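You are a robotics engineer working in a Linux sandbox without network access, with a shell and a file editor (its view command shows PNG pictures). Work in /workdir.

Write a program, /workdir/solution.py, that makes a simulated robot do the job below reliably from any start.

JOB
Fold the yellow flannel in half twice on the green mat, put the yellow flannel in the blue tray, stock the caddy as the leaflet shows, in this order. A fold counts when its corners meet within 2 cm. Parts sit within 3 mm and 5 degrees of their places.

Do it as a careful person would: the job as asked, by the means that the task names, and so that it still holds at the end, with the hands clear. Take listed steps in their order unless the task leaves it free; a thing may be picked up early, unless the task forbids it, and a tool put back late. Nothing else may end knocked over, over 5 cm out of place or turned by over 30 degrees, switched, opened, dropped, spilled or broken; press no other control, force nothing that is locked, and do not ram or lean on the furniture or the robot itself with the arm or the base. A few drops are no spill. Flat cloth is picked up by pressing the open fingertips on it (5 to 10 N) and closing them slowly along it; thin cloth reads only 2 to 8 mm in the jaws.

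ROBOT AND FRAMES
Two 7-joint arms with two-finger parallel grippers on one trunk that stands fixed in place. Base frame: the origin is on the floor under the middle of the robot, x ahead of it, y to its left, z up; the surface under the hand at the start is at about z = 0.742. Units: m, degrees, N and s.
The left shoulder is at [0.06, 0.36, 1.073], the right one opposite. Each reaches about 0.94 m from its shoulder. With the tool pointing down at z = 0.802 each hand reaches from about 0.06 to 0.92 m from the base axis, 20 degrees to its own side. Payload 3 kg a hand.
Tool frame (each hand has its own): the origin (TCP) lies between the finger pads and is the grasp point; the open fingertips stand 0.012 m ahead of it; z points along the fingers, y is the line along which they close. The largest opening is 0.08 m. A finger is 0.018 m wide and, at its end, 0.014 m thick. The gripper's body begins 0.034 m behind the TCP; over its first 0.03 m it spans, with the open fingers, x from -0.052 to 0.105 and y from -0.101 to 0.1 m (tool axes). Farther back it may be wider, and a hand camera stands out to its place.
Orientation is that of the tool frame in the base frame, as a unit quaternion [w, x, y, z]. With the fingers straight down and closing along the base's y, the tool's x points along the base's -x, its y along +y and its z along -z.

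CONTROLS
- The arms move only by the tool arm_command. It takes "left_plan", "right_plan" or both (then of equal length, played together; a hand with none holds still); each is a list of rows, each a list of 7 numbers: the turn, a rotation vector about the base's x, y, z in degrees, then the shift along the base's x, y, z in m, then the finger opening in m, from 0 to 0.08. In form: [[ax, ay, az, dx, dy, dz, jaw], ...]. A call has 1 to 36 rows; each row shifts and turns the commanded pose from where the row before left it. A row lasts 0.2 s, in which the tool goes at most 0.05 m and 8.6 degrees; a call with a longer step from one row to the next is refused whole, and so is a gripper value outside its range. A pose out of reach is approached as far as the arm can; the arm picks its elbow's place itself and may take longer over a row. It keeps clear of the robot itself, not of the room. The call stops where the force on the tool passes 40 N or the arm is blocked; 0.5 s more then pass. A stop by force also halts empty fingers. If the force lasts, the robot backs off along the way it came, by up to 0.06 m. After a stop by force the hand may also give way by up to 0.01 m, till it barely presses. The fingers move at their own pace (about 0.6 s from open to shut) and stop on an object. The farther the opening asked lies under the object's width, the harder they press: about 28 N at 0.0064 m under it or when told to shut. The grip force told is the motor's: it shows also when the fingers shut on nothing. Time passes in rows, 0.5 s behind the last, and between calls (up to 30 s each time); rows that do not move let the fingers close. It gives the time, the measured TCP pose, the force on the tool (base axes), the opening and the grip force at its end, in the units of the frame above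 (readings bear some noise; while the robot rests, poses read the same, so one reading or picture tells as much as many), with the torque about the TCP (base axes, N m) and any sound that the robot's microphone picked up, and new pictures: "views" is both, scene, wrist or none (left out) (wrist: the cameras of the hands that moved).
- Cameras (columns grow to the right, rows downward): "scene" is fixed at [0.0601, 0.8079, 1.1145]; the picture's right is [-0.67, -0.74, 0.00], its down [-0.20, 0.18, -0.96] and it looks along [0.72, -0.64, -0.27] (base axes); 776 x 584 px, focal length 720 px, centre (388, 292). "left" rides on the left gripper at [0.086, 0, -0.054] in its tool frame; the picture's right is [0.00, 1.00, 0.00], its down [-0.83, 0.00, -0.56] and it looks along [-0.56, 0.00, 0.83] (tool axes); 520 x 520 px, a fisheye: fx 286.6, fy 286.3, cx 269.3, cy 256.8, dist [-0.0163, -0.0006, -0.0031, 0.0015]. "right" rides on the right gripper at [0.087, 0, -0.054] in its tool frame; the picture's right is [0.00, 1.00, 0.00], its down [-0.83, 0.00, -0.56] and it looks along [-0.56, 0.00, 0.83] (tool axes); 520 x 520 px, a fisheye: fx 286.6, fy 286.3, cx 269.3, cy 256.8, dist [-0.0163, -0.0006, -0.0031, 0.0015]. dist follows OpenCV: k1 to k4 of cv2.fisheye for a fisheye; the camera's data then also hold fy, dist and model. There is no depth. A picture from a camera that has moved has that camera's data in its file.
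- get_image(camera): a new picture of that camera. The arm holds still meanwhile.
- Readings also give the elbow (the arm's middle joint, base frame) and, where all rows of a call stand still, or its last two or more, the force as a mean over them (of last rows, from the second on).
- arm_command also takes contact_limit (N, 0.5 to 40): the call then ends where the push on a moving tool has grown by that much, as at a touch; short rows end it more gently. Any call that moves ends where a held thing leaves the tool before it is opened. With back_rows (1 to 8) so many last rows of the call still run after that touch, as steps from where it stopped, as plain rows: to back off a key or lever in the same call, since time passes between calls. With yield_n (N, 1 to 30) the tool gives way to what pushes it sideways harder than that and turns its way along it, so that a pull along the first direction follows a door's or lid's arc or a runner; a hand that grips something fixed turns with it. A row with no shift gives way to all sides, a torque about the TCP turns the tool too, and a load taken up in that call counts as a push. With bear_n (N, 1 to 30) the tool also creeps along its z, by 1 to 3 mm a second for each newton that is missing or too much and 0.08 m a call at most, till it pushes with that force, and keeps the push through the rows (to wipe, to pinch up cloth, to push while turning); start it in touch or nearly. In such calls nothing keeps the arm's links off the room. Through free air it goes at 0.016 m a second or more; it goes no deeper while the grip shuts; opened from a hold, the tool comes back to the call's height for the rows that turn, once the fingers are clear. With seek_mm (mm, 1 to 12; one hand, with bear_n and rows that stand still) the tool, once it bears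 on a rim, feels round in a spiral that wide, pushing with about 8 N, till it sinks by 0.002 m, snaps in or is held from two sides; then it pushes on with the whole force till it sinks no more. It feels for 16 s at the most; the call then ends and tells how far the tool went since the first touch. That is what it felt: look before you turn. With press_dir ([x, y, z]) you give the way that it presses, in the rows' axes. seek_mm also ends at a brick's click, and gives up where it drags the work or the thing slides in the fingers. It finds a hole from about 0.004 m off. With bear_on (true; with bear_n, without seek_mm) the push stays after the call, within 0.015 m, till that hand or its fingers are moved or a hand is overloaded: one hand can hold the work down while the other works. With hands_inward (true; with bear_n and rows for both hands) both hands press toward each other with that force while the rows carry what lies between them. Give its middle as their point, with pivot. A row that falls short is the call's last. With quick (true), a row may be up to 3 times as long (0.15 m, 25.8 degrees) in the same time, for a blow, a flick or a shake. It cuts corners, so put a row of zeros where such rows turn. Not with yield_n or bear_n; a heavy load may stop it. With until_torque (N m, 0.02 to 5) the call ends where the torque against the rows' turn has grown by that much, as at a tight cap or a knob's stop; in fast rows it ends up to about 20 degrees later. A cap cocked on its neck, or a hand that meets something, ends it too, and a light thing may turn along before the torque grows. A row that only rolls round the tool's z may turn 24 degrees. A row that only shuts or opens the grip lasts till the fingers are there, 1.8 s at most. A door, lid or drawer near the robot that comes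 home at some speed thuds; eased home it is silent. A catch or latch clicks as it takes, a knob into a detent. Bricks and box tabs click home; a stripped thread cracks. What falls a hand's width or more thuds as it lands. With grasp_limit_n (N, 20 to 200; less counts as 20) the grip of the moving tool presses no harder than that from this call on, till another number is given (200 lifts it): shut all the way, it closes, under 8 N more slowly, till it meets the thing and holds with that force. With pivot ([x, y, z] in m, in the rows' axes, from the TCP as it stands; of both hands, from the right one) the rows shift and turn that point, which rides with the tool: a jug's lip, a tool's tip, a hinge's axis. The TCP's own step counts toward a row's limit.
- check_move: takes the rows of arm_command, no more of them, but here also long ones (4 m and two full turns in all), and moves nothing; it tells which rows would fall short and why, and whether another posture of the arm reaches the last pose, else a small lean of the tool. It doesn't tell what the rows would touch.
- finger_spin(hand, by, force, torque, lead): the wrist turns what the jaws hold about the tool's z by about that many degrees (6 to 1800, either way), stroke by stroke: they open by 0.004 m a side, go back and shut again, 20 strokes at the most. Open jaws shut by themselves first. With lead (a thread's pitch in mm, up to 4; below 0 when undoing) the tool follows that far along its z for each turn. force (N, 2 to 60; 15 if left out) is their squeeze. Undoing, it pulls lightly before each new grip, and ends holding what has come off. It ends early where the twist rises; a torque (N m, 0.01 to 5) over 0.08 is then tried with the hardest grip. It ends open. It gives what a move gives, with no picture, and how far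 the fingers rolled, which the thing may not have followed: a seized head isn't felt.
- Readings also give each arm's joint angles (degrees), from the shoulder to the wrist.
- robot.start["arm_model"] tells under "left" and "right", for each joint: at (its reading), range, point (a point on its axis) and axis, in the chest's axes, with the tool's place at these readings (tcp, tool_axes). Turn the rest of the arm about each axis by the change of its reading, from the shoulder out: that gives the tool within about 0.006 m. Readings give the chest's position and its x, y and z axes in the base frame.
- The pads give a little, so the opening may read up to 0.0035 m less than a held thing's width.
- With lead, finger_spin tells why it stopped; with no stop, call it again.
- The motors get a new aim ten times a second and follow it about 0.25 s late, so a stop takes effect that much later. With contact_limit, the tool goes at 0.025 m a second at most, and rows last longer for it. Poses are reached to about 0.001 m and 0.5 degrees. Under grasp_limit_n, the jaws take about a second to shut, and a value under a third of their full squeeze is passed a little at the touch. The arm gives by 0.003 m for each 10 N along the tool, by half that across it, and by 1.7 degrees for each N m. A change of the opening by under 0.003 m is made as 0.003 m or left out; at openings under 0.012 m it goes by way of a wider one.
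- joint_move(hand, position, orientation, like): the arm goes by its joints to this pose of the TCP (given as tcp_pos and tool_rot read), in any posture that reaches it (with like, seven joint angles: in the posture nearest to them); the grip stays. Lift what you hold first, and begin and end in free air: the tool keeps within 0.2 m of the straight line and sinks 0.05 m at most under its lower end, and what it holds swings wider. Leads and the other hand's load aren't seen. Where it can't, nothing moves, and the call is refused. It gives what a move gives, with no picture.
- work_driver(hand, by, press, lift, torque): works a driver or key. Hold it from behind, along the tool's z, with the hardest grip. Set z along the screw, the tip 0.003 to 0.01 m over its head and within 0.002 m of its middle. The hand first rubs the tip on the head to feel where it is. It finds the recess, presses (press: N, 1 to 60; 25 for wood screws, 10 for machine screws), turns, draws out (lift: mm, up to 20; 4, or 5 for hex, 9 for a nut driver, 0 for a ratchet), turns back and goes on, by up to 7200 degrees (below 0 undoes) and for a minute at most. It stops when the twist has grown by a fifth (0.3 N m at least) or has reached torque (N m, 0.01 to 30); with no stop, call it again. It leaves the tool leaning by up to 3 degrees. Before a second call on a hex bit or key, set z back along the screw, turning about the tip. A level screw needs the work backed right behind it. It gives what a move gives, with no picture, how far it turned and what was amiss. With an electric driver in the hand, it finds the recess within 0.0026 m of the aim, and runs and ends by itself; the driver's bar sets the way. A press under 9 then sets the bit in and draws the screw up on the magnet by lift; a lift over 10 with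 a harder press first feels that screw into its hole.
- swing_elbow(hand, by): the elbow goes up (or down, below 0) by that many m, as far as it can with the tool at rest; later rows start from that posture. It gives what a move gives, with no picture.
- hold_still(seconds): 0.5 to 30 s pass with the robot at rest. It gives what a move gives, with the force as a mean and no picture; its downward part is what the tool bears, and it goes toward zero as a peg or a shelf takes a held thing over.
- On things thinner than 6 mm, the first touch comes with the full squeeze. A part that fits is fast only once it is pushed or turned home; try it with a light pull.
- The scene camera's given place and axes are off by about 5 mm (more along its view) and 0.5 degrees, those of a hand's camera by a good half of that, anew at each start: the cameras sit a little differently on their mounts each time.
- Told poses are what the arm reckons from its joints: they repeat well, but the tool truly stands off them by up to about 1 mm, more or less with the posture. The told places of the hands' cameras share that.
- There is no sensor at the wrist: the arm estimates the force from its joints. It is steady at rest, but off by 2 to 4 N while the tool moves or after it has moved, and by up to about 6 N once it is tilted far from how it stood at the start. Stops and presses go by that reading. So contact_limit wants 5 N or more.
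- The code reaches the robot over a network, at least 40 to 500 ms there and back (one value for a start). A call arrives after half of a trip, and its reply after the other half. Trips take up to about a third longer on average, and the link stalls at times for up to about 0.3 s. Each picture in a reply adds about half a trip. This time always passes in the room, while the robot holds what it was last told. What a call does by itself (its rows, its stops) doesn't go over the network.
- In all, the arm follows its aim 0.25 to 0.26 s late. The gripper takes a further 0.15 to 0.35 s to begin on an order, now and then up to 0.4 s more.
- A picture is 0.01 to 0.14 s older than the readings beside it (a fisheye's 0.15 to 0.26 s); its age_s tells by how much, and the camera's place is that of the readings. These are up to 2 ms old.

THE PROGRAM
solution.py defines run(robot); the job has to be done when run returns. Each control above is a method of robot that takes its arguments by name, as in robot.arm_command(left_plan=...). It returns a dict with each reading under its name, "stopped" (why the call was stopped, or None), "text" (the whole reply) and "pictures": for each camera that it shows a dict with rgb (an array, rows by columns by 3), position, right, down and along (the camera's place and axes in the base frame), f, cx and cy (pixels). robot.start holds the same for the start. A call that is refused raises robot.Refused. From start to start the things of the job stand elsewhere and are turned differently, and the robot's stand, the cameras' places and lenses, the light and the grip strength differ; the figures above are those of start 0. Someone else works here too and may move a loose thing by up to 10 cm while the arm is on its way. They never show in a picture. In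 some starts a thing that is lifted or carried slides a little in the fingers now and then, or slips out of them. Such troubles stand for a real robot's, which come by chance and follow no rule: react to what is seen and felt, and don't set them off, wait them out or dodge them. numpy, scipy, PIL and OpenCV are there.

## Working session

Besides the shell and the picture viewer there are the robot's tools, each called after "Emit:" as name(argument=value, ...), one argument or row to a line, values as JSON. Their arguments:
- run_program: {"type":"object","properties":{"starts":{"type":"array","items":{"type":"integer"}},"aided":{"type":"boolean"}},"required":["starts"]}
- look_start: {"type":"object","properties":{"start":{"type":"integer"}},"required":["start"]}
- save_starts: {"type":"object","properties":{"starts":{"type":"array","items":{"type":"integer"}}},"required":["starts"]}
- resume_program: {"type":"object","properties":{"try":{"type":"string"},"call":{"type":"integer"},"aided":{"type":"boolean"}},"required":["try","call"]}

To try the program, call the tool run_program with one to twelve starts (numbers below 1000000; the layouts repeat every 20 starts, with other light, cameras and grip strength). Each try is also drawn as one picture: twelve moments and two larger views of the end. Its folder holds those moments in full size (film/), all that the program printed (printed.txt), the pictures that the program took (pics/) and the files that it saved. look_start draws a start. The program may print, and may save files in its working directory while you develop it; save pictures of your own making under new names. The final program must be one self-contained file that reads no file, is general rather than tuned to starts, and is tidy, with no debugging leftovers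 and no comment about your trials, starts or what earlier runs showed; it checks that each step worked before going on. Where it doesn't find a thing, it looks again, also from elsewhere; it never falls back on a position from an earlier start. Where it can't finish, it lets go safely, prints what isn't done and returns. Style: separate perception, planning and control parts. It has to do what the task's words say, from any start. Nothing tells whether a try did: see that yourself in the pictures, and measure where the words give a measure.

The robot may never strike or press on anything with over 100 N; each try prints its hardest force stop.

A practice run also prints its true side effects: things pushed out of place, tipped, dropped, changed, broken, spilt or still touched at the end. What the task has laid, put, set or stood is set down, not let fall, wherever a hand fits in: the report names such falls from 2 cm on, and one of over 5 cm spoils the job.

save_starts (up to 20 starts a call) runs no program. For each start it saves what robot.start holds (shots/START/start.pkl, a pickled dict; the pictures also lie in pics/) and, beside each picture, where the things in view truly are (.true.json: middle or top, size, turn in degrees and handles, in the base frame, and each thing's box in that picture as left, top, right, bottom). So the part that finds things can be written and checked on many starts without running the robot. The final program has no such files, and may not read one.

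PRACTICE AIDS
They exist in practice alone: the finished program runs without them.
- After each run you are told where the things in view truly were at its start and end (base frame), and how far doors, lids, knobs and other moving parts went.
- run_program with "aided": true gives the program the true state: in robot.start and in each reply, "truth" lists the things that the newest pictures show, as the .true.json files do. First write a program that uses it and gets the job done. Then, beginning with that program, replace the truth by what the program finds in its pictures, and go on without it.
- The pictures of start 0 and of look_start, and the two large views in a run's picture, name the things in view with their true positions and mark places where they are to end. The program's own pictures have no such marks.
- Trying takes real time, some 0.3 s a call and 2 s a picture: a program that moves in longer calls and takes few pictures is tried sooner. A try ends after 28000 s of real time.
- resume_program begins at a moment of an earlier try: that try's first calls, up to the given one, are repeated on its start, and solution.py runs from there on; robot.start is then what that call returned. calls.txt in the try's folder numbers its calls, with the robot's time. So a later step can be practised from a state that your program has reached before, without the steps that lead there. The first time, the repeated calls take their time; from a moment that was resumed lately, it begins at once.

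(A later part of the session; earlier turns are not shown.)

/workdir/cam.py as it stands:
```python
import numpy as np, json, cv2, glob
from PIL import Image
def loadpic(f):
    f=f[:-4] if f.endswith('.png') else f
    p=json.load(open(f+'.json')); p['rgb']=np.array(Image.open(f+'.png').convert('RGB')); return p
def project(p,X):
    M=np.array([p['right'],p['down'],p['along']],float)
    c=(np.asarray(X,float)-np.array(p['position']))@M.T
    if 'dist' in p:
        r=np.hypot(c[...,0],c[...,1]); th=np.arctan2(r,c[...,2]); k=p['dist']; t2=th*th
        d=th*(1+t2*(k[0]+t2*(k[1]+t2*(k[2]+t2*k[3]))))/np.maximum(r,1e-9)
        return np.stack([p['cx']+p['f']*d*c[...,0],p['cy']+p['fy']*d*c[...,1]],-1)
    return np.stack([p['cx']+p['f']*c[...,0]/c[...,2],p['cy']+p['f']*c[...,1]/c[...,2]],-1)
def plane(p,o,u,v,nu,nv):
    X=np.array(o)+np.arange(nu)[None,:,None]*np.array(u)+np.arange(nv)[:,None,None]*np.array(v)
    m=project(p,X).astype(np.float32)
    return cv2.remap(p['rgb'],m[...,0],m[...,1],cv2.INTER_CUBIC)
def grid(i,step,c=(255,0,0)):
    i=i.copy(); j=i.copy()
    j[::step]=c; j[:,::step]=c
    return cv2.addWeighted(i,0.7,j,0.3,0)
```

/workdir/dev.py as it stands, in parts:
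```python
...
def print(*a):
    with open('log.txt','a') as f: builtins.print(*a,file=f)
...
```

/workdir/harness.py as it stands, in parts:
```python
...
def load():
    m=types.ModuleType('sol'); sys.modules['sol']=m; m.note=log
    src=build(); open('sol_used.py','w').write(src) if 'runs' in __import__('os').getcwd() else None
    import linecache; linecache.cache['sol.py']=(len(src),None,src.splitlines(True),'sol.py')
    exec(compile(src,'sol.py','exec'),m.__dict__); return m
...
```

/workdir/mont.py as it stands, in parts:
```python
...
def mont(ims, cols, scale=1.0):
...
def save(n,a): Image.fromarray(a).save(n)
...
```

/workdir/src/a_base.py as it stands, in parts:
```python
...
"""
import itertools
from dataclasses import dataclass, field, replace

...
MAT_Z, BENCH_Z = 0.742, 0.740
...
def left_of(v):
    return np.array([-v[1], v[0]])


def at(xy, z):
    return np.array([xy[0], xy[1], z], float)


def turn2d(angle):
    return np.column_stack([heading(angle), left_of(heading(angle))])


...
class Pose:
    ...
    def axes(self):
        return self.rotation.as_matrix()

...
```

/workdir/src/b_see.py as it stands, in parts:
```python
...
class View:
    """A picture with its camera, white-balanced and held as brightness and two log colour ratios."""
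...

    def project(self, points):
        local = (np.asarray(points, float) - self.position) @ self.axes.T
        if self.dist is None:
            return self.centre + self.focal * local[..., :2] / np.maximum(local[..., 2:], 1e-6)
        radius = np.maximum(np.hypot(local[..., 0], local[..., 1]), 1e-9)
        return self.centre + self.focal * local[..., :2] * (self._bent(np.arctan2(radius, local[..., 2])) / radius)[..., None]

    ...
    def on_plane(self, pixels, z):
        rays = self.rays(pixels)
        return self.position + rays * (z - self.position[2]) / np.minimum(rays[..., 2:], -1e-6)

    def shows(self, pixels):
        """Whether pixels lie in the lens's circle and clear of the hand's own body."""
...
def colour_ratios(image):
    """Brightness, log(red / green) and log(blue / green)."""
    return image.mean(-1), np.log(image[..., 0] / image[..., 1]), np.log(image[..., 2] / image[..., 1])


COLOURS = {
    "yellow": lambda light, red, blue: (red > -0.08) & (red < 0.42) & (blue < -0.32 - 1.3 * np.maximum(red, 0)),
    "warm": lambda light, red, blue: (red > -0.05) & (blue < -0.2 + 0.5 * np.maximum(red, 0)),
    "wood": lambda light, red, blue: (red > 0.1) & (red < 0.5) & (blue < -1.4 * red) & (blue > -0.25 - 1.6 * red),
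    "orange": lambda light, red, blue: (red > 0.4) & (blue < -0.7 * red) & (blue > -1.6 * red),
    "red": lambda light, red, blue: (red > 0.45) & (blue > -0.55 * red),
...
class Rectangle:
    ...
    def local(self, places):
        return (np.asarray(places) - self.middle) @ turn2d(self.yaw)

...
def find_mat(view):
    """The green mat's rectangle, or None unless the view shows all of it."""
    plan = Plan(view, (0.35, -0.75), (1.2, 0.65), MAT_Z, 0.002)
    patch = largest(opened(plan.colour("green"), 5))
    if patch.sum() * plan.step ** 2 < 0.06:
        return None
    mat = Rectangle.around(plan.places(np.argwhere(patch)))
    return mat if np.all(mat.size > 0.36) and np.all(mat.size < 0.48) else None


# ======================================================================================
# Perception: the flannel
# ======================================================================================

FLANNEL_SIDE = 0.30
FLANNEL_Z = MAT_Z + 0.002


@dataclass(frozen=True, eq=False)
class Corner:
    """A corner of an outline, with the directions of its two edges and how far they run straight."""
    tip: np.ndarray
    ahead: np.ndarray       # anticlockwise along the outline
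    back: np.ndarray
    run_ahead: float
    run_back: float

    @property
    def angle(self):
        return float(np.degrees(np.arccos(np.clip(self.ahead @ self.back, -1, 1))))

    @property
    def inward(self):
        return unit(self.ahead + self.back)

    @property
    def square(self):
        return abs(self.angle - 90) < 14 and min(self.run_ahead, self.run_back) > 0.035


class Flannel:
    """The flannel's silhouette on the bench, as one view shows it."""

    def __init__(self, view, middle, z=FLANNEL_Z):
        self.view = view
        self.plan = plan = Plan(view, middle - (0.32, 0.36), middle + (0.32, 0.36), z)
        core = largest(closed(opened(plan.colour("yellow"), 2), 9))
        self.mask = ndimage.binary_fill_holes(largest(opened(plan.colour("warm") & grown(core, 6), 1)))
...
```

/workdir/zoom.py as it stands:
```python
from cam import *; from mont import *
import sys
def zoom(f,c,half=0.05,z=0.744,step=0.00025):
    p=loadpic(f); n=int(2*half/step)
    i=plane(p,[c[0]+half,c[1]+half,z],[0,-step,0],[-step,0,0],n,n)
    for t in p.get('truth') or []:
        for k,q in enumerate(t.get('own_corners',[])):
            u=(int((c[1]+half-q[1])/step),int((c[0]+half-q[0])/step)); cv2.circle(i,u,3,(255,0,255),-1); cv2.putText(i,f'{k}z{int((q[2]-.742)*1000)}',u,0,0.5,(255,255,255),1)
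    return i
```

Emit:
run_program(
  starts=[0,3,5,7,8,9,11,12,13,14,17,18],
  aided=true,
)

```text
start 0: the program ran to its end; ended at 78 s after 55 calls; force stops 0; side effects: none; picture: runs/047_start0/film.png
truly, at the start (base frame, m): yellow flannel middle [0.716, -0.055, 0.763], its own corners [[0.7, 0.059, 0.743], [0.766, -0.032, 0.745], [0.677, -0.169, 0.743], [0.727, -0.04, 0.784]], 20% lying open; green mat top [0.758, -0.02, 0.742], turned -90.0 degrees; tray top [0.728, -0.36, 0.744], turned -90.0 degrees; polishing caddy middle [0.847, 0.21, 0.758], turned 90.0 degrees; polish bottle middle [0.674, 0.305, 0.783], turned -44.0 degrees; large felt bob middle [0.567, 0.485, 0.771], turned -173.0 degrees; small felt bob middle [0.702, 0.447, 0.773], turned -116.0 degrees; compound bar middle [0.615, 0.239, 0.767], turned 113.0 degrees; compound bar middle [0.631, 0.386, 0.767], turned 55.0 degrees; compound bar middle [0.752, 0.365, 0.767], turned 10.0 degrees; blue tray middle [0.728, -0.36, 0.755], turned -90.0 degrees
truly, at the end (base frame, m): yellow flannel middle [0.716, -0.055, 0.763], its own corners [[0.7, 0.059, 0.743], [0.766, -0.032, 0.745], [0.677, -0.169, 0.743], [0.727, -0.04, 0.784]], 20% lying open; green mat top [0.758, -0.02, 0.742], turned -90.0 degrees; tray top [0.728, -0.36, 0.744], turned -90.0 degrees; polishing caddy middle [0.847, 0.21, 0.758], turned 90.0 degrees; polish bottle middle [0.674, 0.305, 0.783], turned -44.0 degrees; large felt bob middle [0.567, 0.485, 0.771], turned -173.0 degrees; small felt bob middle [0.702, 0.447, 0.773], turned -116.0 degrees; compound bar middle [0.615, 0.239, 0.767], turned 113.0 degrees; compound bar middle [0.631, 0.386, 0.767], turned 55.0 degrees;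 compound bar middle [0.752, 0.365, 0.767], turned 10.0 degrees; leaflet middle [1.093, 0.369, 0.873], turned -83.0 degrees; blue tray middle [0.728, -0.36, 0.755], turned -90.0 degrees

start 3: the program ran to its end; ended at 71 s after 55 calls; force stops 0; side effects: none; picture: runs/047_start3/film.png
truly, at the start (base frame, m): yellow flannel middle [0.774, -0.187, 0.764], its own corners [[0.724, -0.105, 0.743], [0.807, -0.16, 0.743], [0.736, -0.298, 0.748], [0.801, -0.217, 0.789]], 19% lying open; green mat top [0.758, -0.22, 0.742], turned -90.0 degrees; tray top [0.728, -0.56, 0.744], turned -90.0 degrees; polishing caddy middle [0.876, 0.14, 0.756], turned 16.0 degrees; polish bottle middle [0.796, -0.055, 0.785], turned 86.0 degrees; large felt bob middle [0.587, 0.169, 0.771], turned -169.0 degrees; small felt bob middle [0.643, 0.046, 0.773], turned 98.0 degrees; compound bar middle [0.702, 0.322, 0.767], turned 159.0 degrees; compound bar middle [0.59, 0.096, 0.767], turned -178.0 degrees; compound bar middle [0.705, 0.156, 0.767], turned 56.0 degrees; blue tray middle [0.728, -0.56, 0.755], turned -90.0 degrees
truly, at the end (base frame, m): yellow flannel middle [0.774, -0.187, 0.764], its own corners [[0.724, -0.105, 0.743], [0.807, -0.16, 0.743], [0.736, -0.298, 0.748], [0.801, -0.217, 0.789]], 19% lying open; green mat top [0.758, -0.22, 0.742], turned -90.0 degrees; tray top [0.728, -0.56, 0.744], turned -90.0 degrees; polishing caddy middle [0.876, 0.14, 0.756], turned 16.0 degrees; polish bottle middle [0.796, -0.055, 0.785], turned 86.0 degrees; large felt bob middle [0.587, 0.169, 0.771], turned -169.0 degrees; small felt bob middle [0.643, 0.046, 0.773], turned 98.0 degrees; compound bar middle [0.702, 0.322, 0.767],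 turned 159.0 degrees; compound bar middle [0.59, 0.096, 0.767], turned -178.0 degrees; compound bar middle [0.705, 0.156, 0.767], turned 56.0 degrees; blue tray middle [0.728, -0.56, 0.755], turned -90.0 degrees; leaflet middle [1.107, 0.179, 0.873], turned -90.0 degrees

start 5: the program ran to its end; ended at 68 s after 55 calls; force stops 0; side effects: none; picture: runs/047_start5/film.png
truly, at the start (base frame, m): yellow flannel middle [0.768, -0.149, 0.762], its own corners [[0.803, -0.043, 0.743], [0.824, -0.162, 0.743], [0.669, -0.216, 0.743], [0.761, -0.183, 0.783]], 24% lying open; green mat top [0.758, -0.12, 0.742], turned -90.0 degrees; tray top [0.728, -0.46, 0.744], turned -90.0 degrees; polishing caddy middle [0.815, 0.106, 0.758], turned -121.0 degrees; polish bottle middle [0.667, 0.193, 0.783], turned -28.0 degrees; large felt bob middle [0.683, 0.304, 0.771], turned -78.0 degrees; small felt bob middle [0.566, 0.4, 0.773], turned -152.0 degrees; compound bar middle [0.734, 0.403, 0.767], turned -173.0 degrees; compound bar middle [0.575, 0.253, 0.767], turned 65.0 degrees; compound bar middle [0.602, 0.14, 0.767], turned 20.0 degrees; blue tray middle [0.728, -0.46, 0.755], turned -90.0 degrees
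truly, at the end (base frame, m): yellow flannel middle [0.768, -0.149, 0.762], its own corners [[0.803, -0.043, 0.743], [0.824, -0.162, 0.743], [0.669, -0.216, 0.743], [0.761, -0.183, 0.783]], 24% lying open; green mat top [0.758, -0.12, 0.742], turned -90.0 degrees; tray top [0.728, -0.46, 0.744], turned -90.0 degrees; polishing caddy middle [0.815, 0.106, 0.758], turned -121.0 degrees; polish bottle middle [0.667, 0.193, 0.783], turned -28.0 degrees; large felt bob middle [0.683, 0.304, 0.771], turned -78.0 degrees; small felt bob middle [0.566, 0.4, 0.773], turned -152.0 degrees; compound bar middle [0.734, 0.403, 0.767], turned -173.0 degrees; compound bar middle [0.575, 0.253, 0.767], turned 65.0 degrees; compound bar middle [0.602, 0.14, 0.767], turned 20.0 degrees; blue tray middle [0.728, -0.46, 0.755], turned -90.0 degrees

start 7: the program ran to its end; ended at 76 s after 55 calls; force stops 0; side effects: none; picture: runs/047_start7/film.png
truly, at the start (base frame, m): yellow flannel middle [0.751, -0.152, 0.761], its own corners [[0.78, -0.047, 0.743], [0.808, -0.159, 0.743], [0.64, -0.212, 0.744], [0.755, -0.175, 0.782]], 24% lying open; green mat top [0.808, -0.12, 0.742], turned -90.0 degrees; tray top [0.778, -0.46, 0.744], turned -90.0 degrees; polishing caddy middle [0.823, 0.228, 0.756], turned -77.0 degrees; polish bottle middle [0.628, 0.389, 0.783], turned -106.0 degrees; large felt bob middle [0.646, 0.148, 0.771], turned 20.0 degrees; small felt bob middle [0.944, 0.241, 0.773], turned 164.0 degrees; compound bar middle [0.711, 0.234, 0.767], turned -72.0 degrees; compound bar middle [0.801, 0.442, 0.767], turned -80.0 degrees; compound bar middle [0.625, 0.231, 0.767], turned 88.0 degrees
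truly, at the end (base frame, m): yellow flannel middle [0.751, -0.152, 0.761], its own corners [[0.78, -0.047, 0.743], [0.808, -0.159, 0.743], [0.64, -0.212, 0.744], [0.755, -0.175, 0.782]], 24% lying open; green mat top [0.808, -0.12, 0.742], turned -90.0 degrees; tray top [0.778, -0.46, 0.744], turned -90.0 degrees; polishing caddy middle [0.823, 0.228, 0.756], turned -77.0 degrees; polish bottle middle [0.628, 0.389, 0.783], turned -106.0 degrees; large felt bob middle [0.646, 0.148, 0.771], turned 20.0 degrees; small felt bob middle [0.944, 0.241, 0.773], turned 164.0 degrees; compound bar middle [0.711, 0.234, 0.767], turned -72.0 degrees; compound bar middle [0.801, 0.442, 0.767], turned -80.0 degrees; compound bar middle [0.625, 0.231, 0.767], turned 88.0 degrees; blue tray middle [0.778, -0.46, 0.755], turned -90.0 degrees

start 8: the program ran to its end; ended at 70 s after 55 calls; force stops 0; side effects: none; picture: runs/047_start8/film.png
truly, at the start (base frame, m): yellow flannel middle [0.698, -0.112, 0.764], its own corners [[0.664, 0.002, 0.743], [0.737, -0.081, 0.743], [0.678, -0.24, 0.743], [0.741, -0.109, 0.76]], 19% lying open; green mat top [0.758, -0.07, 0.742], turned -90.0 degrees; tray top [0.728, -0.41, 0.744], turned -90.0 degrees; polishing caddy middle [0.823, 0.24, 0.757], turned -69.0 degrees; polish bottle middle [0.662, 0.379, 0.783], turned 35.0 degrees; large felt bob middle [0.571, 0.222, 0.771], turned -71.0 degrees; small felt bob middle [0.582, 0.37, 0.773], turned -115.0 degrees; compound bar middle [0.9, 0.422, 0.767], turned -39.0 degrees; compound bar middle [0.689, 0.268, 0.767], turned -12.0 degrees; compound bar middle [0.66, 0.199, 0.767], turned -171.0 degrees; blue tray middle [0.728, -0.41, 0.755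], turned -90.0 degrees
truly, at the end (base frame, m): yellow flannel middle [0.698, -0.112, 0.764], its own corners [[0.664, 0.002, 0.743], [0.737, -0.081, 0.743], [0.678, -0.24, 0.743], [0.741, -0.109, 0.76]], 19% lying open; green mat top [0.758, -0.07, 0.742], turned -90.0 degrees; tray top [0.728, -0.41, 0.744], turned -90.0 degrees; polishing caddy middle [0.823, 0.24, 0.757], turned -69.0 degrees; polish bottle middle [0.662, 0.379, 0.783], turned 35.0 degrees; large felt bob middle [0.571, 0.222, 0.771], turned -71.0 degrees; small felt bob middle [0.582, 0.37, 0.773], turned -115.0 degrees; compound bar middle [0.9, 0.422, 0.767], turned -39.0 degrees; compound bar middle [0.689, 0.268, 0.767], turned -12.0 degrees; compound bar middle [0.66, 0.199, 0.767], turned -171.0 degrees; blue tray middle [0.728, -0.41, 0.755], turned -90.0 degrees; leaflet middle [1.097, 0.242, 0.873], turned -88.0 degrees

start 9: the program ran to its end; ended at 74 s after 55 calls; force stops 0; side effects: none; picture: runs/047_start9/film.png
truly, at the start (base frame, m): yellow flannel middle [0.804, -0.111, 0.761], its own corners [[0.767, -0.013, 0.743], [0.846, -0.083, 0.748], [0.761, -0.23, 0.743], [0.828, -0.108, 0.769]], 22% lying open; green mat top [0.758, -0.12, 0.742], turned -90.0 degrees; tray top [0.728, -0.46, 0.744], turned -90.0 degrees; polishing caddy middle [0.865, 0.307, 0.756], turned 137.0 degrees; polish bottle middle [0.698, 0.15, 0.783], turned -174.0 degrees; large felt bob middle [0.644, 0.367, 0.771], turned -99.0 degrees; small felt bob middle [0.592, 0.27, 0.773], turned -1.0 degrees; compound bar middle [0.631, 0.188, 0.767], turned -30.0 degrees; compound bar middle [0.692, 0.265, 0.767], turned -49.0 degrees; compound bar middle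 [0.569, 0.176, 0.767], turned -173.0 degrees; blue tray middle [0.728, -0.46, 0.755], turned -90.0 degrees
truly, at the end (base frame, m): yellow flannel middle [0.804, -0.111, 0.761], its own corners [[0.767, -0.013, 0.743], [0.846, -0.083, 0.748], [0.761, -0.23, 0.743], [0.828, -0.108, 0.769]], 22% lying open; green mat top [0.758, -0.12, 0.742], turned -90.0 degrees; tray top [0.728, -0.46, 0.744], turned -90.0 degrees; polishing caddy middle [0.865, 0.307, 0.756], turned 137.0 degrees; polish bottle middle [0.698, 0.15, 0.783], turned -174.0 degrees; large felt bob middle [0.644, 0.367, 0.771], turned -99.0 degrees; small felt bob middle [0.592, 0.27, 0.773], turned -1.0 degrees; compound bar middle [0.631, 0.188, 0.767], turned -30.0 degrees; compound bar middle [0.692, 0.265, 0.767], turned -49.0 degrees; compound bar middle [0.569, 0.176, 0.767], turned -173.0 degrees; blue tray middle [0.728, -0.46, 0.755], turned -90.0 degrees

start 11: the program ran to its end; ended at 71 s after 55 calls; force stops 0; side effects: none; picture: runs/047_start11/film.png
truly, at the start (base frame, m): yellow flannel middle [0.675, -0.085, 0.761], its own corners [[0.689, 0.032, 0.743], [0.724, -0.076, 0.743], [0.583, -0.177, 0.743], [0.752, -0.163, 0.746]], 25% lying open; green mat top [0.758, -0.02, 0.742], turned -90.0 degrees; tray top [0.728, -0.36, 0.744], turned -90.0 degrees; polishing caddy middle [0.85, 0.25, 0.757], turned 141.0 degrees; polish bottle middle [0.804, 0.459, 0.783], turned -7.0 degrees; large felt bob middle [0.688, 0.419, 0.771], turned -12.0 degrees; small felt bob middle [0.75, 0.416, 0.773], turned 16.0 degrees; compound bar middle [0.591, 0.369, 0.767], turned 132.0 degrees; compound bar middle [0.592, 0.442, 0.767], turned 162.0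 degrees; compound bar middle [0.615, 0.287, 0.767], turned 97.0 degrees; blue tray middle [0.728, -0.36, 0.755], turned -90.0 degrees
truly, at the end (base frame, m): yellow flannel middle [0.675, -0.085, 0.761], its own corners [[0.689, 0.032, 0.743], [0.724, -0.076, 0.743], [0.583, -0.177, 0.743], [0.752, -0.163, 0.746]], 25% lying open; green mat top [0.758, -0.02, 0.742], turned -90.0 degrees; tray top [0.728, -0.36, 0.744], turned -90.0 degrees; polishing caddy middle [0.85, 0.25, 0.757], turned 141.0 degrees; polish bottle middle [0.804, 0.459, 0.783], turned -7.0 degrees; large felt bob middle [0.688, 0.419, 0.771], turned -12.0 degrees; small felt bob middle [0.75, 0.416, 0.773], turned 16.0 degrees; compound bar middle [0.591, 0.369, 0.767], turned 132.0 degrees; compound bar middle [0.592, 0.442, 0.767], turned 162.0 degrees; compound bar middle [0.615, 0.287, 0.767], turned 97.0 degrees; blue tray middle [0.728, -0.36, 0.755], turned -90.0 degrees

start 12: the program ran to its end; ended at 87 s after 55 calls; force stops 0; side effects: none; picture: runs/047_start12/film.png
truly, at the start (base frame, m): yellow flannel middle [0.698, 0.011, 0.764], its own corners [[0.687, 0.113, 0.743], [0.742, 0.02, 0.743], [0.613, -0.076, 0.743], [0.706, -0.007, 0.792]], 21% lying open; green mat top [0.758, 0.08, 0.742], turned -90.0 degrees; tray top [0.728, -0.26, 0.744], turned -90.0 degrees; polishing caddy middle [0.882, 0.484, 0.756], turned 73.0 degrees; polish bottle middle [0.741, 0.308, 0.784], turned 144.0 degrees; large felt bob middle [0.662, 0.407, 0.771], turned 70.0 degrees; small felt bob middle [0.738, 0.459, 0.773], turned 70.0 degrees; compound bar middle [0.594, 0.477, 0.767], turned 7.0 degrees; compound bar middle [0.645, 0.544, 0.767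], turned -6.0 degrees; compound bar middle [0.657, 0.34, 0.767], turned 149.0 degrees; blue tray middle [0.728, -0.26, 0.755], turned -90.0 degrees
truly, at the end (base frame, m): yellow flannel middle [0.698, 0.011, 0.764], its own corners [[0.687, 0.113, 0.743], [0.742, 0.02, 0.743], [0.613, -0.076, 0.743], [0.706, -0.007, 0.792]], 21% lying open; green mat top [0.758, 0.08, 0.742], turned -90.0 degrees; tray top [0.728, -0.26, 0.744], turned -90.0 degrees; polishing caddy middle [0.882, 0.484, 0.756], turned 73.0 degrees; polish bottle middle [0.741, 0.308, 0.784], turned 144.0 degrees; large felt bob middle [0.662, 0.407, 0.771], turned 70.0 degrees; small felt bob middle [0.738, 0.459, 0.773], turned 70.0 degrees; compound bar middle [0.594, 0.477, 0.767], turned 7.0 degrees; compound bar middle [0.645, 0.544, 0.767], turned -6.0 degrees; compound bar middle [0.657, 0.34, 0.767], turned 149.0 degrees; blue tray middle [0.728, -0.26, 0.755], turned -90.0 degrees; leaflet middle [1.097, 0.433, 0.873], turned -90.0 degrees

start 13: the program ran to its end; ended at 66 s after 55 calls; force stops 0; side effects: none; picture: runs/047_start13/film.png
truly, at the start (base frame, m): yellow flannel middle [0.696, -0.038, 0.762], its own corners [[0.687, 0.071, 0.743], [0.742, -0.028, 0.743], [0.613, -0.114, 0.744], [0.718, -0.063, 0.794]], 23% lying open; green mat top [0.758, 0.03, 0.742], turned -90.0 degrees; tray top [0.728, -0.31, 0.744], turned -90.0 degrees; polishing caddy middle [0.877, 0.317, 0.757], turned -168.0 degrees; polish bottle middle [0.68, 0.305, 0.783], turned -131.0 degrees; large felt bob middle [0.789, 0.476, 0.771], turned -128.0 degrees; small felt bob middle [0.63, 0.586, 0.773], turned -92.0 degrees; compound bar middle [0.632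, 0.465, 0.767], turned -54.0 degrees; compound bar middle [0.692, 0.465, 0.767], turned -148.0 degrees; compound bar middle [0.616, 0.319, 0.767], turned 119.0 degrees
truly, at the end (base frame, m): yellow flannel middle [0.696, -0.038, 0.762], its own corners [[0.687, 0.071, 0.743], [0.742, -0.028, 0.743], [0.613, -0.114, 0.744], [0.718, -0.063, 0.794]], 23% lying open; green mat top [0.758, 0.03, 0.742], turned -90.0 degrees; tray top [0.728, -0.31, 0.744], turned -90.0 degrees; polishing caddy middle [0.877, 0.317, 0.757], turned -168.0 degrees; polish bottle middle [0.68, 0.305, 0.783], turned -131.0 degrees; large felt bob middle [0.789, 0.476, 0.771], turned -128.0 degrees; small felt bob middle [0.63, 0.586, 0.773], turned -92.0 degrees; compound bar middle [0.632, 0.465, 0.767], turned -54.0 degrees; compound bar middle [0.692, 0.465, 0.767], turned -148.0 degrees; compound bar middle [0.616, 0.319, 0.767], turned 119.0 degrees; blue tray middle [0.728, -0.31, 0.755], turned -90.0 degrees

start 14: the program ran to its end; ended at 70 s after 55 calls; force stops 0; side effects: none; picture: runs/047_start14/film.png
truly, at the start (base frame, m): yellow flannel middle [0.741, -0.093, 0.762], its own corners [[0.75, 0.027, 0.743], [0.796, -0.071, 0.743], [0.662, -0.182, 0.745], [0.743, -0.116, 0.799]], 23% lying open; green mat top [0.758, -0.12, 0.742], turned -90.0 degrees; tray top [0.728, -0.46, 0.744], turned -90.0 degrees; polishing caddy middle [0.826, 0.248, 0.756], turned 9.0 degrees; polish bottle middle [0.678, 0.217, 0.783], turned 109.0 degrees; large felt bob middle [0.595, 0.292, 0.771], turned -173.0 degrees; small felt bob middle [0.669, 0.391, 0.773], turned 149.0 degrees; compound bar middle [0.662, 0.29, 0.767], turned 62.0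 degrees; compound bar middle [0.672, 0.143, 0.767], turned -72.0 degrees; compound bar middle [0.611, 0.104, 0.768], turned 12.0 degrees; blue tray middle [0.728, -0.46, 0.755], turned -90.0 degrees
truly, at the end (base frame, m): yellow flannel middle [0.741, -0.093, 0.762], its own corners [[0.75, 0.027, 0.743], [0.796, -0.071, 0.743], [0.662, -0.182, 0.745], [0.743, -0.116, 0.799]], 23% lying open; green mat top [0.758, -0.12, 0.742], turned -90.0 degrees; tray top [0.728, -0.46, 0.744], turned -90.0 degrees; polishing caddy middle [0.826, 0.248, 0.756], turned 9.0 degrees; polish bottle middle [0.678, 0.217, 0.783], turned 109.0 degrees; large felt bob middle [0.595, 0.292, 0.771], turned -173.0 degrees; small felt bob middle [0.669, 0.391, 0.773], turned 149.0 degrees; compound bar middle [0.662, 0.29, 0.767], turned 62.0 degrees; compound bar middle [0.672, 0.143, 0.767], turned -72.0 degrees; compound bar middle [0.611, 0.104, 0.768], turned 12.0 degrees; blue tray middle [0.728, -0.46, 0.755], turned -90.0 degrees

start 17: the program ran to its end; ended at 73 s after 55 calls; force stops 0; side effects: none; picture: runs/047_start17/film.png
truly, at the start (base frame, m): yellow flannel middle [0.725, -0.003, 0.762], its own corners [[0.748, 0.111, 0.743], [0.765, -0.02, 0.744], [0.655, -0.112, 0.743], [0.722, -0.035, 0.79]], 22% lying open; green mat top [0.808, -0.02, 0.742], turned -90.0 degrees; tray top [0.778, -0.36, 0.744], turned -90.0 degrees; polishing caddy middle [0.848, 0.315, 0.756], turned -90.0 degrees; polish bottle middle [0.695, 0.213, 0.783], turned -130.0 degrees; large felt bob middle [0.627, 0.394, 0.771], turned 10.0 degrees; small felt bob middle [0.633, 0.268, 0.773], turned -6.0 degrees; compound bar middle [0.737, 0.423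, 0.767], turned 62.0 degrees; compound bar middle [0.649, 0.538, 0.767], turned -84.0 degrees; compound bar middle [0.956, 0.318, 0.767], turned -178.0 degrees; blue tray middle [0.778, -0.36, 0.755], turned -90.0 degrees
truly, at the end (base frame, m): yellow flannel middle [0.725, -0.003, 0.762], its own corners [[0.748, 0.111, 0.743], [0.765, -0.02, 0.744], [0.655, -0.112, 0.743], [0.722, -0.035, 0.79]], 22% lying open; green mat top [0.808, -0.02, 0.742], turned -90.0 degrees; tray top [0.778, -0.36, 0.744], turned -90.0 degrees; polishing caddy middle [0.848, 0.315, 0.756], turned -90.0 degrees; polish bottle middle [0.695, 0.213, 0.783], turned -130.0 degrees; large felt bob middle [0.627, 0.394, 0.771], turned 10.0 degrees; small felt bob middle [0.633, 0.268, 0.773], turned -6.0 degrees; compound bar middle [0.737, 0.423, 0.767], turned 62.0 degrees; compound bar middle [0.649, 0.538, 0.767], turned -84.0 degrees; compound bar middle [0.956, 0.318, 0.767], turned -178.0 degrees; leaflet middle [1.135, 0.286, 0.873], turned -88.0 degrees; blue tray middle [0.778, -0.36, 0.755], turned -90.0 degrees

start 18: the program ran to its end; ended at 74 s after 55 calls; force stops 0; side effects: none; picture: runs/047_start18/film.png
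truly, at the start (base frame, m): yellow flannel middle [0.767, -0.02, 0.76], its own corners [[0.727, 0.087, 0.743], [0.807, 0.013, 0.743], [0.715, -0.131, 0.745], [0.785, -0.064, 0.77]], 23% lying open; green mat top [0.758, 0.03, 0.742], turned -90.0 degrees; tray top [0.728, -0.31, 0.744], turned -90.0 degrees; polishing caddy middle [0.846, 0.4, 0.756], turned -158.0 degrees; polish bottle middle [0.618, 0.456, 0.783], turned 155.0 degrees; large felt bob middle [0.672, 0.578, 0.771], turned 160.0 degrees; small felt bob middle [0.789, 0.572, 0.773], turned -174.0 degrees; compound bar middle [0.79, 0.255, 0.769], turned -63.0 degrees; compound bar middle [0.599, 0.284, 0.767], turned 57.0 degrees; compound bar middle [0.676, 0.341, 0.767], turned -95.0 degrees; blue tray middle [0.728, -0.31, 0.755], turned -90.0 degrees
truly, at the end (base frame, m): yellow flannel middle [0.767, -0.02, 0.76], its own corners [[0.727, 0.087, 0.743], [0.807, 0.013, 0.743], [0.715, -0.131, 0.745], [0.785, -0.064, 0.77]], 23% lying open; green mat top [0.758, 0.03, 0.742], turned -90.0 degrees; tray top [0.728, -0.31, 0.744], turned -90.0 degrees; polishing caddy middle [0.846, 0.4, 0.756], turned -158.0 degrees; polish bottle middle [0.618, 0.456, 0.783], turned 155.0 degrees; large felt bob middle [0.672, 0.578, 0.771], turned 160.0 degrees; small felt bob middle [0.789, 0.572, 0.773], turned -174.0 degrees; compound bar middle [0.79, 0.255, 0.769], turned -63.0 degrees; compound bar middle [0.599, 0.284, 0.767], turned 57.0 degrees; compound bar middle [0.676, 0.341, 0.767], turned -95.0 degrees; blue tray middle [0.728, -0.31, 0.755], turned -90.0 degrees; leaflet middle [1.095, 0.359, 0.873], turned -84.0 degrees
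```

```bash
cd /workdir; grep -h trouble runs/047*/log.txt; python - <<'E'
from zoom import *
import glob
fs=sorted(glob.glob('runs/047_start5/c*.png'))[1:]
ims=[]
for f in fs[:15]:
    i=np.array(Image.open(f)); cv2.putText(i,f[-13:-4],(5,25),0,0.8,(255,0,255),2); ims.append(i)
save('v/a.png',mont(ims,5,0.75))
E
```

```text
(no output)
```

View /workdir/v/a.png

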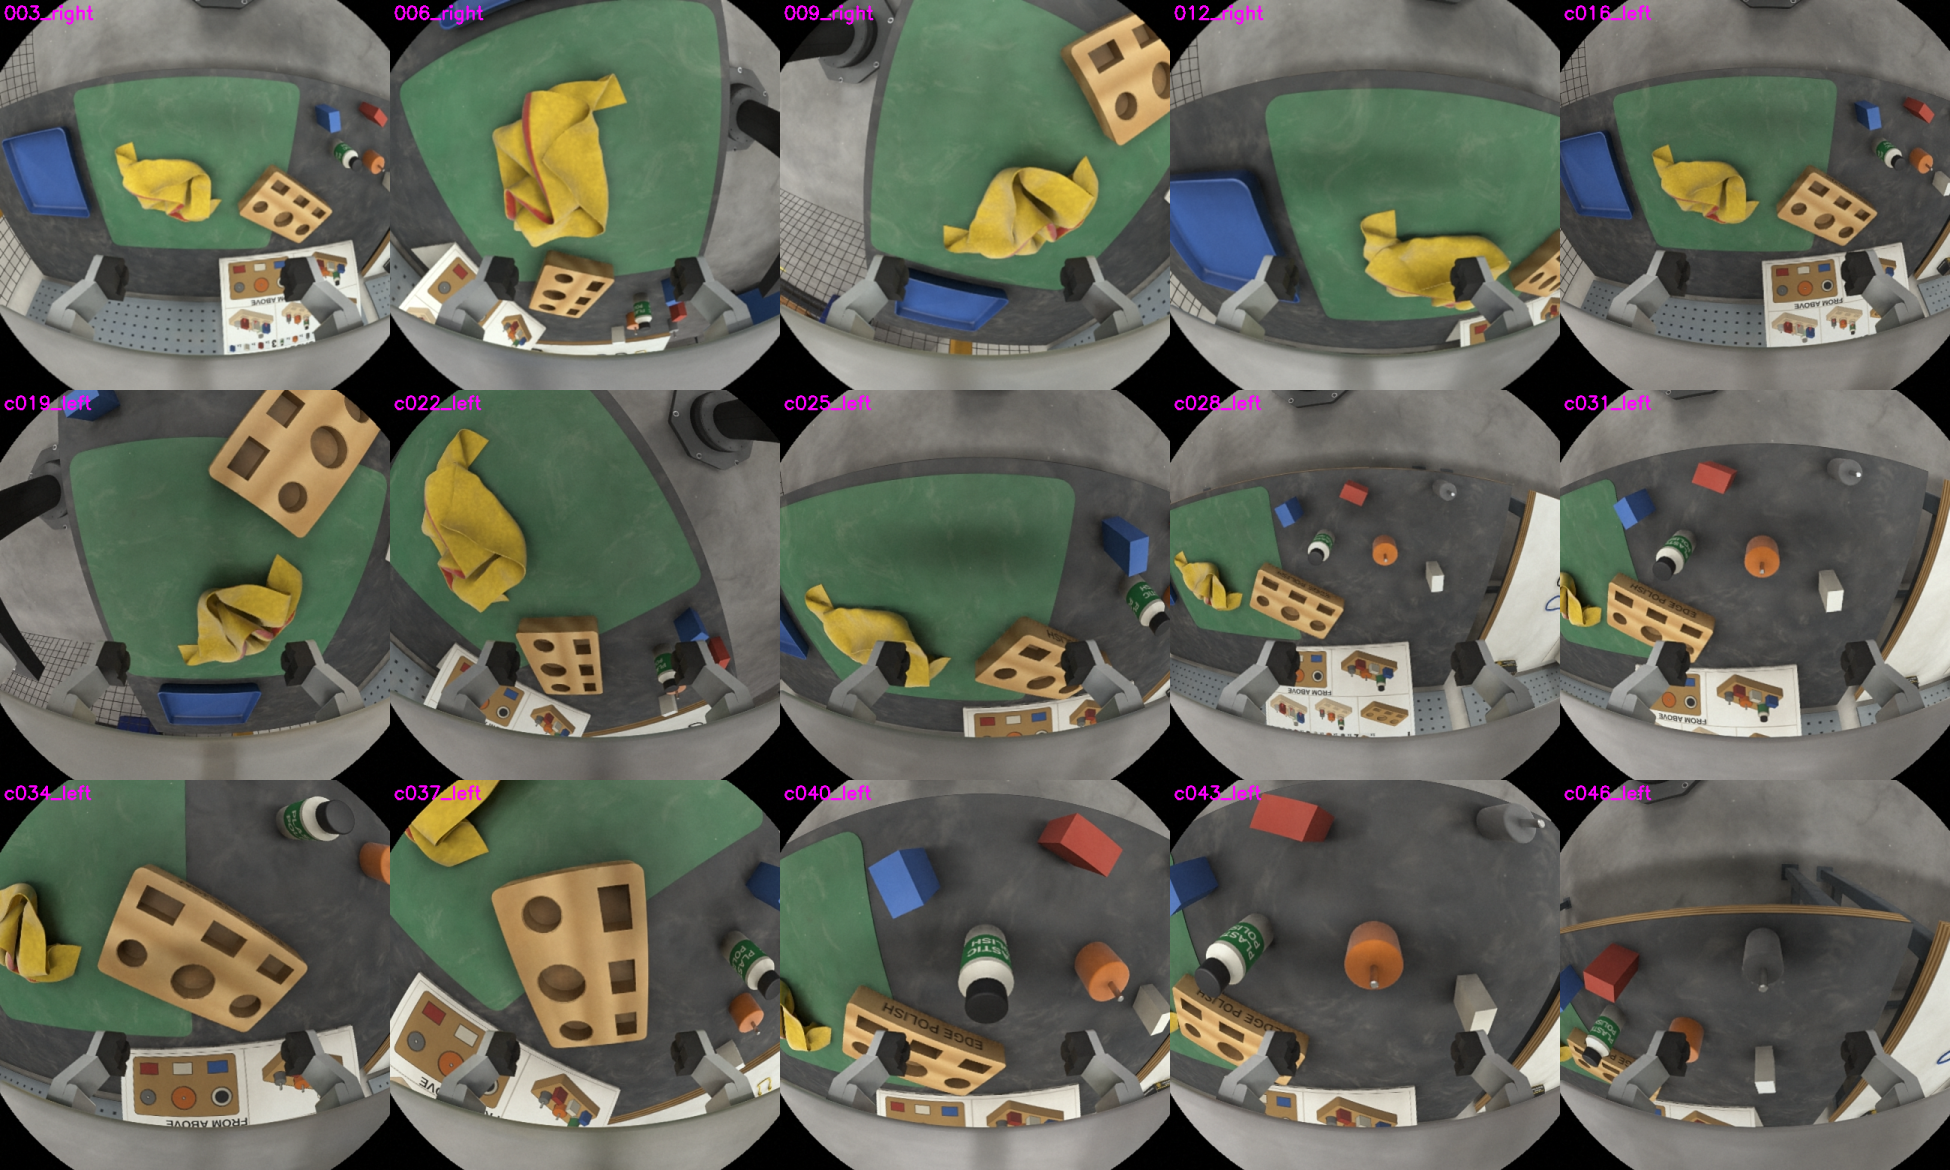

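```bash
cd /workdir; python - <<'E'
import re
s=open('src/b_see.py').read()
s=s.replace('''    def project(self, points):
        local''','''    def remounted(self, mount):
        """The same view from a camera that sits off its told place: a turn and a shift in its own axes."""
        view = copy.copy(self)
        view.position = self.position + mount[3:] @ self.axes
        view.axes = Rotation.from_rotvec(mount[:3], degrees=True).as_matrix().T @ self.axes
        return view

    def sample(self, points):
        """The colours at points in space."""
        pixels = self.project(points)
        return np.stack([ndimage.map_coordinates(self.image[..., k], [pixels[..., 1], pixels[..., 0]], order=1,
                                                 mode="nearest") for k in range(3)], -1)

    def project(self, points):
        local''')
s=s.replace('''    return mat if np.all(mat.size > 0.36) and np.all(mat.size < 0.48) else None
''','''    return mat if np.all(mat.size > 0.36) and np.all(mat.size < 0.48) else None


SIDES = np.array([[1.0, 0.0], [0.0, 1.0], [-1.0, 0.0], [0.0, -1.0]])    # a rectangle's outward normals


def mat_edges(view, mat):
    """For each side of the mat that shows: its normal, the pixels on it, and its height."""
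    found, across = [], np.linspace(-0.012, 0.012, 49)
    for normal in SIDES:
        along = np.arange(-0.17, 0.17, 0.006)
        edge = normal * mat.size / 2 + along[:, None] * left_of(normal)
        z = BENCH_Z if mat.local(view.position[:2]) @ normal > mat.size @ np.abs(normal) / 2 else MAT_Z
        flat = mat.middle + (edge[:, None] + across[:, None] * normal) @ turn2d(mat.yaw).T
        points = np.dstack([flat, np.full(flat.shape[:2], z)])
        colours = view.sample(points)
        green = colours[..., 1] - colours[..., 0]
        inner, outer = green[:, :10].mean(1, keepdims=True), green[:, -10:].mean(1, keepdims=True)
        share = (green - outer) / np.maximum(inner - outer, 1)
        crossing = across[10] + (share[:, 10:-10].sum(1) - 0.5) * (across[1] - across[0])
        light, red, blue = colour_ratios(colours[:, -10:].mean(1))
        good = (view.shows(view.project(points)).all(1) & COLOURS["green"](*colour_ratios(colours[:, :10].mean(1)))
                & (np.abs(red) < 0.14) & (np.abs(blue) < 0.2) & (share[:, :10].std(1) < 0.1) & (share[:, -10:].std(1) < 0.1)
                & (np.abs(share - 0.5).max(1) < 0.8) & (np.linalg.norm(points[:, 24] - view.position, axis=1) < 0.55))
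        if good.sum() >= 8:
            on_edge = points[:, 24] + crossing[:, None] * at(turn2d(mat.yaw) @ normal, 0)
            found.append((normal, view.project(on_edge[good]), z))
    return found


def calibrate(views, mat):
    """How each hand's camera sits on its mount, and the mat's true rectangle, from views (hand -> list) of it."""
    spread = np.tile([0.25] * 3 + [0.002] * 3, len(views))

    def unpack(values):
        mounts = dict(zip(views, (values[5:] * spread).reshape(-1, 6)))
        return mounts, Rectangle(mat.middle + values[:2] / 1000, mat.size + values[2:4] / 1000, mat.yaw + values[4] / 10)

    def misfit(values):
        mounts, guess = unpack(values)
        errors = [values[5:]]
        for hand, view, edges in measured:
            view = view.remounted(mounts[hand])
            for normal, pixels, z in edges:
                places = view.on_plane(pixels, z)
                off = guess.local(places[:, :2]) @ normal - guess.size @ np.abs(normal) / 2
                errors.append(off / (0.002 * np.linalg.norm(places - view.position, axis=1)))
        return np.concatenate(errors)

    values = np.zeros(5 + len(spread))
    for _ in range(3):
        mounts, guess = unpack(values)
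        measured = [(hand, view, mat_edges(view.remounted(mounts[hand]), guess)) for hand in views for view in views[hand]]
        fit = optimize.least_squares(misfit, values, loss="soft_l1", x_scale=1.0, max_nfev=12)
        values = fit.x
    note("calibration", len(fit.fun), np.median(np.abs(fit.fun)))
    return unpack(values)
''')
s=s.replace('FLANNEL_SIDE = 0.30','FLANNEL_SIDE = 0.31')
open('src/b_see.py','w').write(s)
s=open('src/a_base.py').read()
s=s.replace('import itertools\n','import copy\nimport itertools\n')
open('src/a_base.py','w').write(s)
E
cat > t_cal.py <<'E'
import harness,glob,numpy as np,time
from cam import loadpic
m=harness.load(); m.note=lambda *a:print('   ',*a)
np.set_printoptions(precision=2,suppress=True,linewidth=200)
def V(d,n): return m.View(loadpic(glob.glob(f'{d}/c{n:03d}_*.png')[0]))
for d in sorted(glob.glob('runs/047_*'))[:6]:
    R=[V(d,n) for n in(3,6,9,12)]; L=[V(d,n) for n in(16,19,22,25)]
    mat=m.find_mat(R[0]); print(d,mat.middle*1000,mat.size*1000,round(mat.yaw,2))
    for k in([0,1,2],[0,1,2,3]):
        t=time.time(); M,g=m.calibrate({'right':[R[i] for i in k],'left':[L[i] for i in k]},mat)
        print(g.middle*1000,g.size*1000,round(g.yaw,2),*[np.r_[v[:3],v[3:]*1000] for v in M.values()],round(time.time()-t,1))
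E
python t_cal.py
```

```text
runs/047_start0 [750.78 -23.47] [408.66 419.19] -0.34
    calibration 896 0.5864078359820909
[757.29 -21.61] [403.53 413.04] 0.02 [-0.26 -0.11 -0.17  3.84  4.02  5.7 ] [ 0.04  0.43 -0.25 -0.97 -0.87 11.38] 0.7
    calibration 1062 0.5969254817961678
[757.78 -21.04] [408.27 417.79] 0.02 [-0.2  -0.05 -0.18  3.41  4.65  2.49] [-0.11  0.89 -0.04 -2.84 -0.87  5.86] 0.8
runs/047_start11 [755.98 -22.37] [409.99 419.79] -0.3
    calibration 913 0.45346339207877573
[757.75 -18.24] [410.56 419.43] 0.65 [-0.04  0.71 -0.7  -0.6   1.43  1.07] [-0.27  0.13 -0.55 -0.72 -4.07 -4.37] 0.6
    calibration 1232 0.44438910787315733
[757.76 -18.56] [411.06 420.14] 0.47 [-0.05  0.56 -0.58  0.26  1.33  0.64] [-0.26  0.05 -0.4  -0.43 -3.92 -4.7 ] 0.9
runs/047_start12 [754.  80.] [416. 424.] 0.0
    calibration 970 0.32361452881739294
[757.18  79.06] [408.75 418.65] -0.14 [-0.12  0.01  0.35 -0.07  0.23  5.88] [ 0.02 -0.13  0.34  3.5   1.27 -1.55] 0.6
    calibration 1316 0.3515519036552403
[757.05  79.01] [408.1 418.5] -0.16 [-0.23  0.    0.36  0.01 -0.58  6.03] [-0.12 -0.15  0.37  3.48  0.34 -1.3 ] 0.9
runs/047_start13 [757.87  38.99] [422.37 432.63] 0.4
    calibration 853 0.4234430807148495
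[758.45  31.24] [407.68 417.63] 0.2 [-0.4  -0.24  0.04 -1.26  0.84  8.  ] [-0.41  0.38 -0.28  1.82 -4.45  2.59] 0.7
    calibration 1233 0.3982206101777646
[758.74  30.6 ] [409.25 418.65] 0.05 [-0.23 -0.34  0.16 -0.91  2.64  7.66] [-0.33  0.3  -0.19  2.35 -3.68  1.81] 0.8
runs/047_start14 [ 757. -119.] [414. 422.] 0.0
    calibration 999 0.5883515855393373
[ 758.28 -121.63] [409.04 417.28] -1.42 [ 0.11 -0.78  1.38  2.88  2.23  5.5 ] [ 0.16 -0.48  0.91  2.97  0.45  9.13] 0.7
    calibration 1277 0.5818641457377767
[ 758.28 -120.41] [408.49 418.89] -0.49 [-0.3  -0.27  0.44  1.39 -0.91  4.87] [0.25 0.21 0.31 0.41 0.74 7.09] 0.8
runs/047_start17 [809. -19.] [410. 422.] 0.0
    calibration 995 0.3421290929443811
[808.49 -18.72] [409.24 418.31] 0.16 [-0.19  0.38 -0.25 -2.08 -2.15  1.3 ] [-0.05  0.25 -0.23 -0.05 -0.94  2.18] 0.5
    calibration 1358 0.3906493803015518
[808.61 -18.73] [409.62 419.2 ] 0.24 [-0.28  0.37 -0.37 -1.68 -2.86  0.89] [-0.13  0.29 -0.26 -0.36 -1.45  1.67] 0.8
```

```bash
cd /workdir; cat > t_cal2.py <<'E'
import harness,glob,numpy as np,time,sys
from cam import loadpic
from zoom import *
m=harness.load(); m.note=lambda *a:None
np.set_printoptions(precision=2,suppress=True,linewidth=200)
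def V(d,n): return m.View(loadpic(glob.glob(f'{d}/c{n:03d}_*.png')[0]))
rows=[]
for d in ['runs/047_start14','runs/047_start0']:
    R=[V(d,n) for n in(3,6,9,12)]; L=[V(d,n) for n in(16,19,22,25)]
    print({k:v for k,v in loadpic(d+'/c003_right.png').items() if k in('f','fy','cx','cy','dist','age_s')})
    M,g=m.calibrate({'right':R,'left':L},m.find_mat(R[0]))
    for h,vs in(('right',R),('left',L)):
        for v in vs:
            v=v.remounted(M[h]); i=v.rgb.copy(); s=''
            for n,px,z in m.mat_edges(v,g):
                P=v.on_plane(px,z); off=(g.local(P[:,:2])@n-g.size@np.abs(n)/2)*1000; k=len(off)//3
                s+=f' {n.astype(int)}{np.array([np.median(off[:k]),np.median(off[k:-k]),np.median(off[-k:])])}'
                for p,o in zip(px,off): cv2.circle(i,tuple(np.round(p).astype(int)),2,(int(np.clip(128+o*100,0,255)),0,int(np.clip(128-o*100,0,255))),-1)
            print(h,s); rows.append(i)
save('v/a.png',mont(rows[:8],4,0.8))
E
python t_cal2.py
```

```text
{'f': 286.6, 'cx': 269.3, 'cy': 256.8, 'fy': 286.3, 'dist': [-0.0163, -0.0006, -0.0031, 0.0015], 'age_s': 0.192}
right  [0 1][1.51 1.08 0.45] [-1  0][0.96 0.65 0.42] [ 0 -1][-1.58 -1.76 -1.4 ]
right  [1 0][-0.37 -0.02  0.41] [0 1][ 0.51  0.4  -0.08] [-1  0][0.92 0.43 0.18] [ 0 -1][-0.19  0.22  0.05]
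right  [1 0][-0.8  -1.27 -1.8 ] [0 1][-0.42 -0.21 -0.45] [-1  0][0.12 0.3  0.5 ] [ 0 -1][ 0.01 -0.24 -0.18]
right  [1 0][0.47 0.34 0.09] [0 1][-0.81 -1.15 -1.3 ] [-1  0][-0.07 -0.25 -0.33] [ 0 -1][0.06 0.14 0.81]
left  [0 1][0.26 0.48 0.61] [-1  0][-0.24 -0.35 -0.22] [ 0 -1][0.28 0.16 0.51]
left  [1 0][4.02 4.41 4.67] [0 1][0.51 0.2  0.25] [-1  0][-0.46 -0.59 -0.73] [ 0 -1][0.15 0.7  1.65]
left  [1 0][0.99 0.73 0.83] [0 1][-1.03 -0.36 -0.02] [-1  0][0.09 0.05 0.11]
left  [1 0][1.06 1.1  1.33] [0 1][-0.61 -0.45 -0.25] [-1  0][-0.11 -0.28 -0.12] [ 0 -1][0.64 0.89 0.95]
{'f': 286.6, 'cx': 269.3, 'cy': 256.8, 'fy': 286.3, 'dist': [-0.0163, -0.0006, -0.0031, 0.0015], 'age_s': 0.247}
right  [0 1][1.25 0.95 0.6 ] [-1  0][0.34 0.22 0.27] [ 0 -1][-0.56 -0.87 -0.21]
right  [1 0][0.43 0.47 0.56] [0 1][-0.12 -0.48 -0.55] [-1  0][-0.52 -0.53  0.01] [ 0 -1][-0.85 -0.62 -0.12]
right  [1 0][ 0.16 -0.05 -0.1 ] [0 1][0.27 0.38 0.12] [-1  0][-0.25 -0.04  0.25] [ 0 -1][0.33 0.22 0.73]
right  [1 0][-0.27 -0.5  -0.41] [-1  0][0.21 0.05 0.11] [ 0 -1][-0.21 -0.08  0.97]
left  [0 1][0.96 0.83 0.42] [-1  0][-0.05 -0.41 -0.19] [ 0 -1][1.   0.94 0.98]
left  [0 1][ 0.08  0.12 -0.51] [-1  0][0.16 0.12 0.06] [ 0 -1][3.12 3.24 3.35]
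left  [1 0][-0.68 -0.57 -0.34] [0 1][-0.33 -0.22 -0.04] [-1  0][0.57 0.46 0.26]
left  [1 0][1.4  1.76 2.46] [0 1][-0.25 -0.46 -0.47] [-1  0][ 0.09 -0.3  -0.42] [ 0 -1][0.57 1.35 1.69]
```

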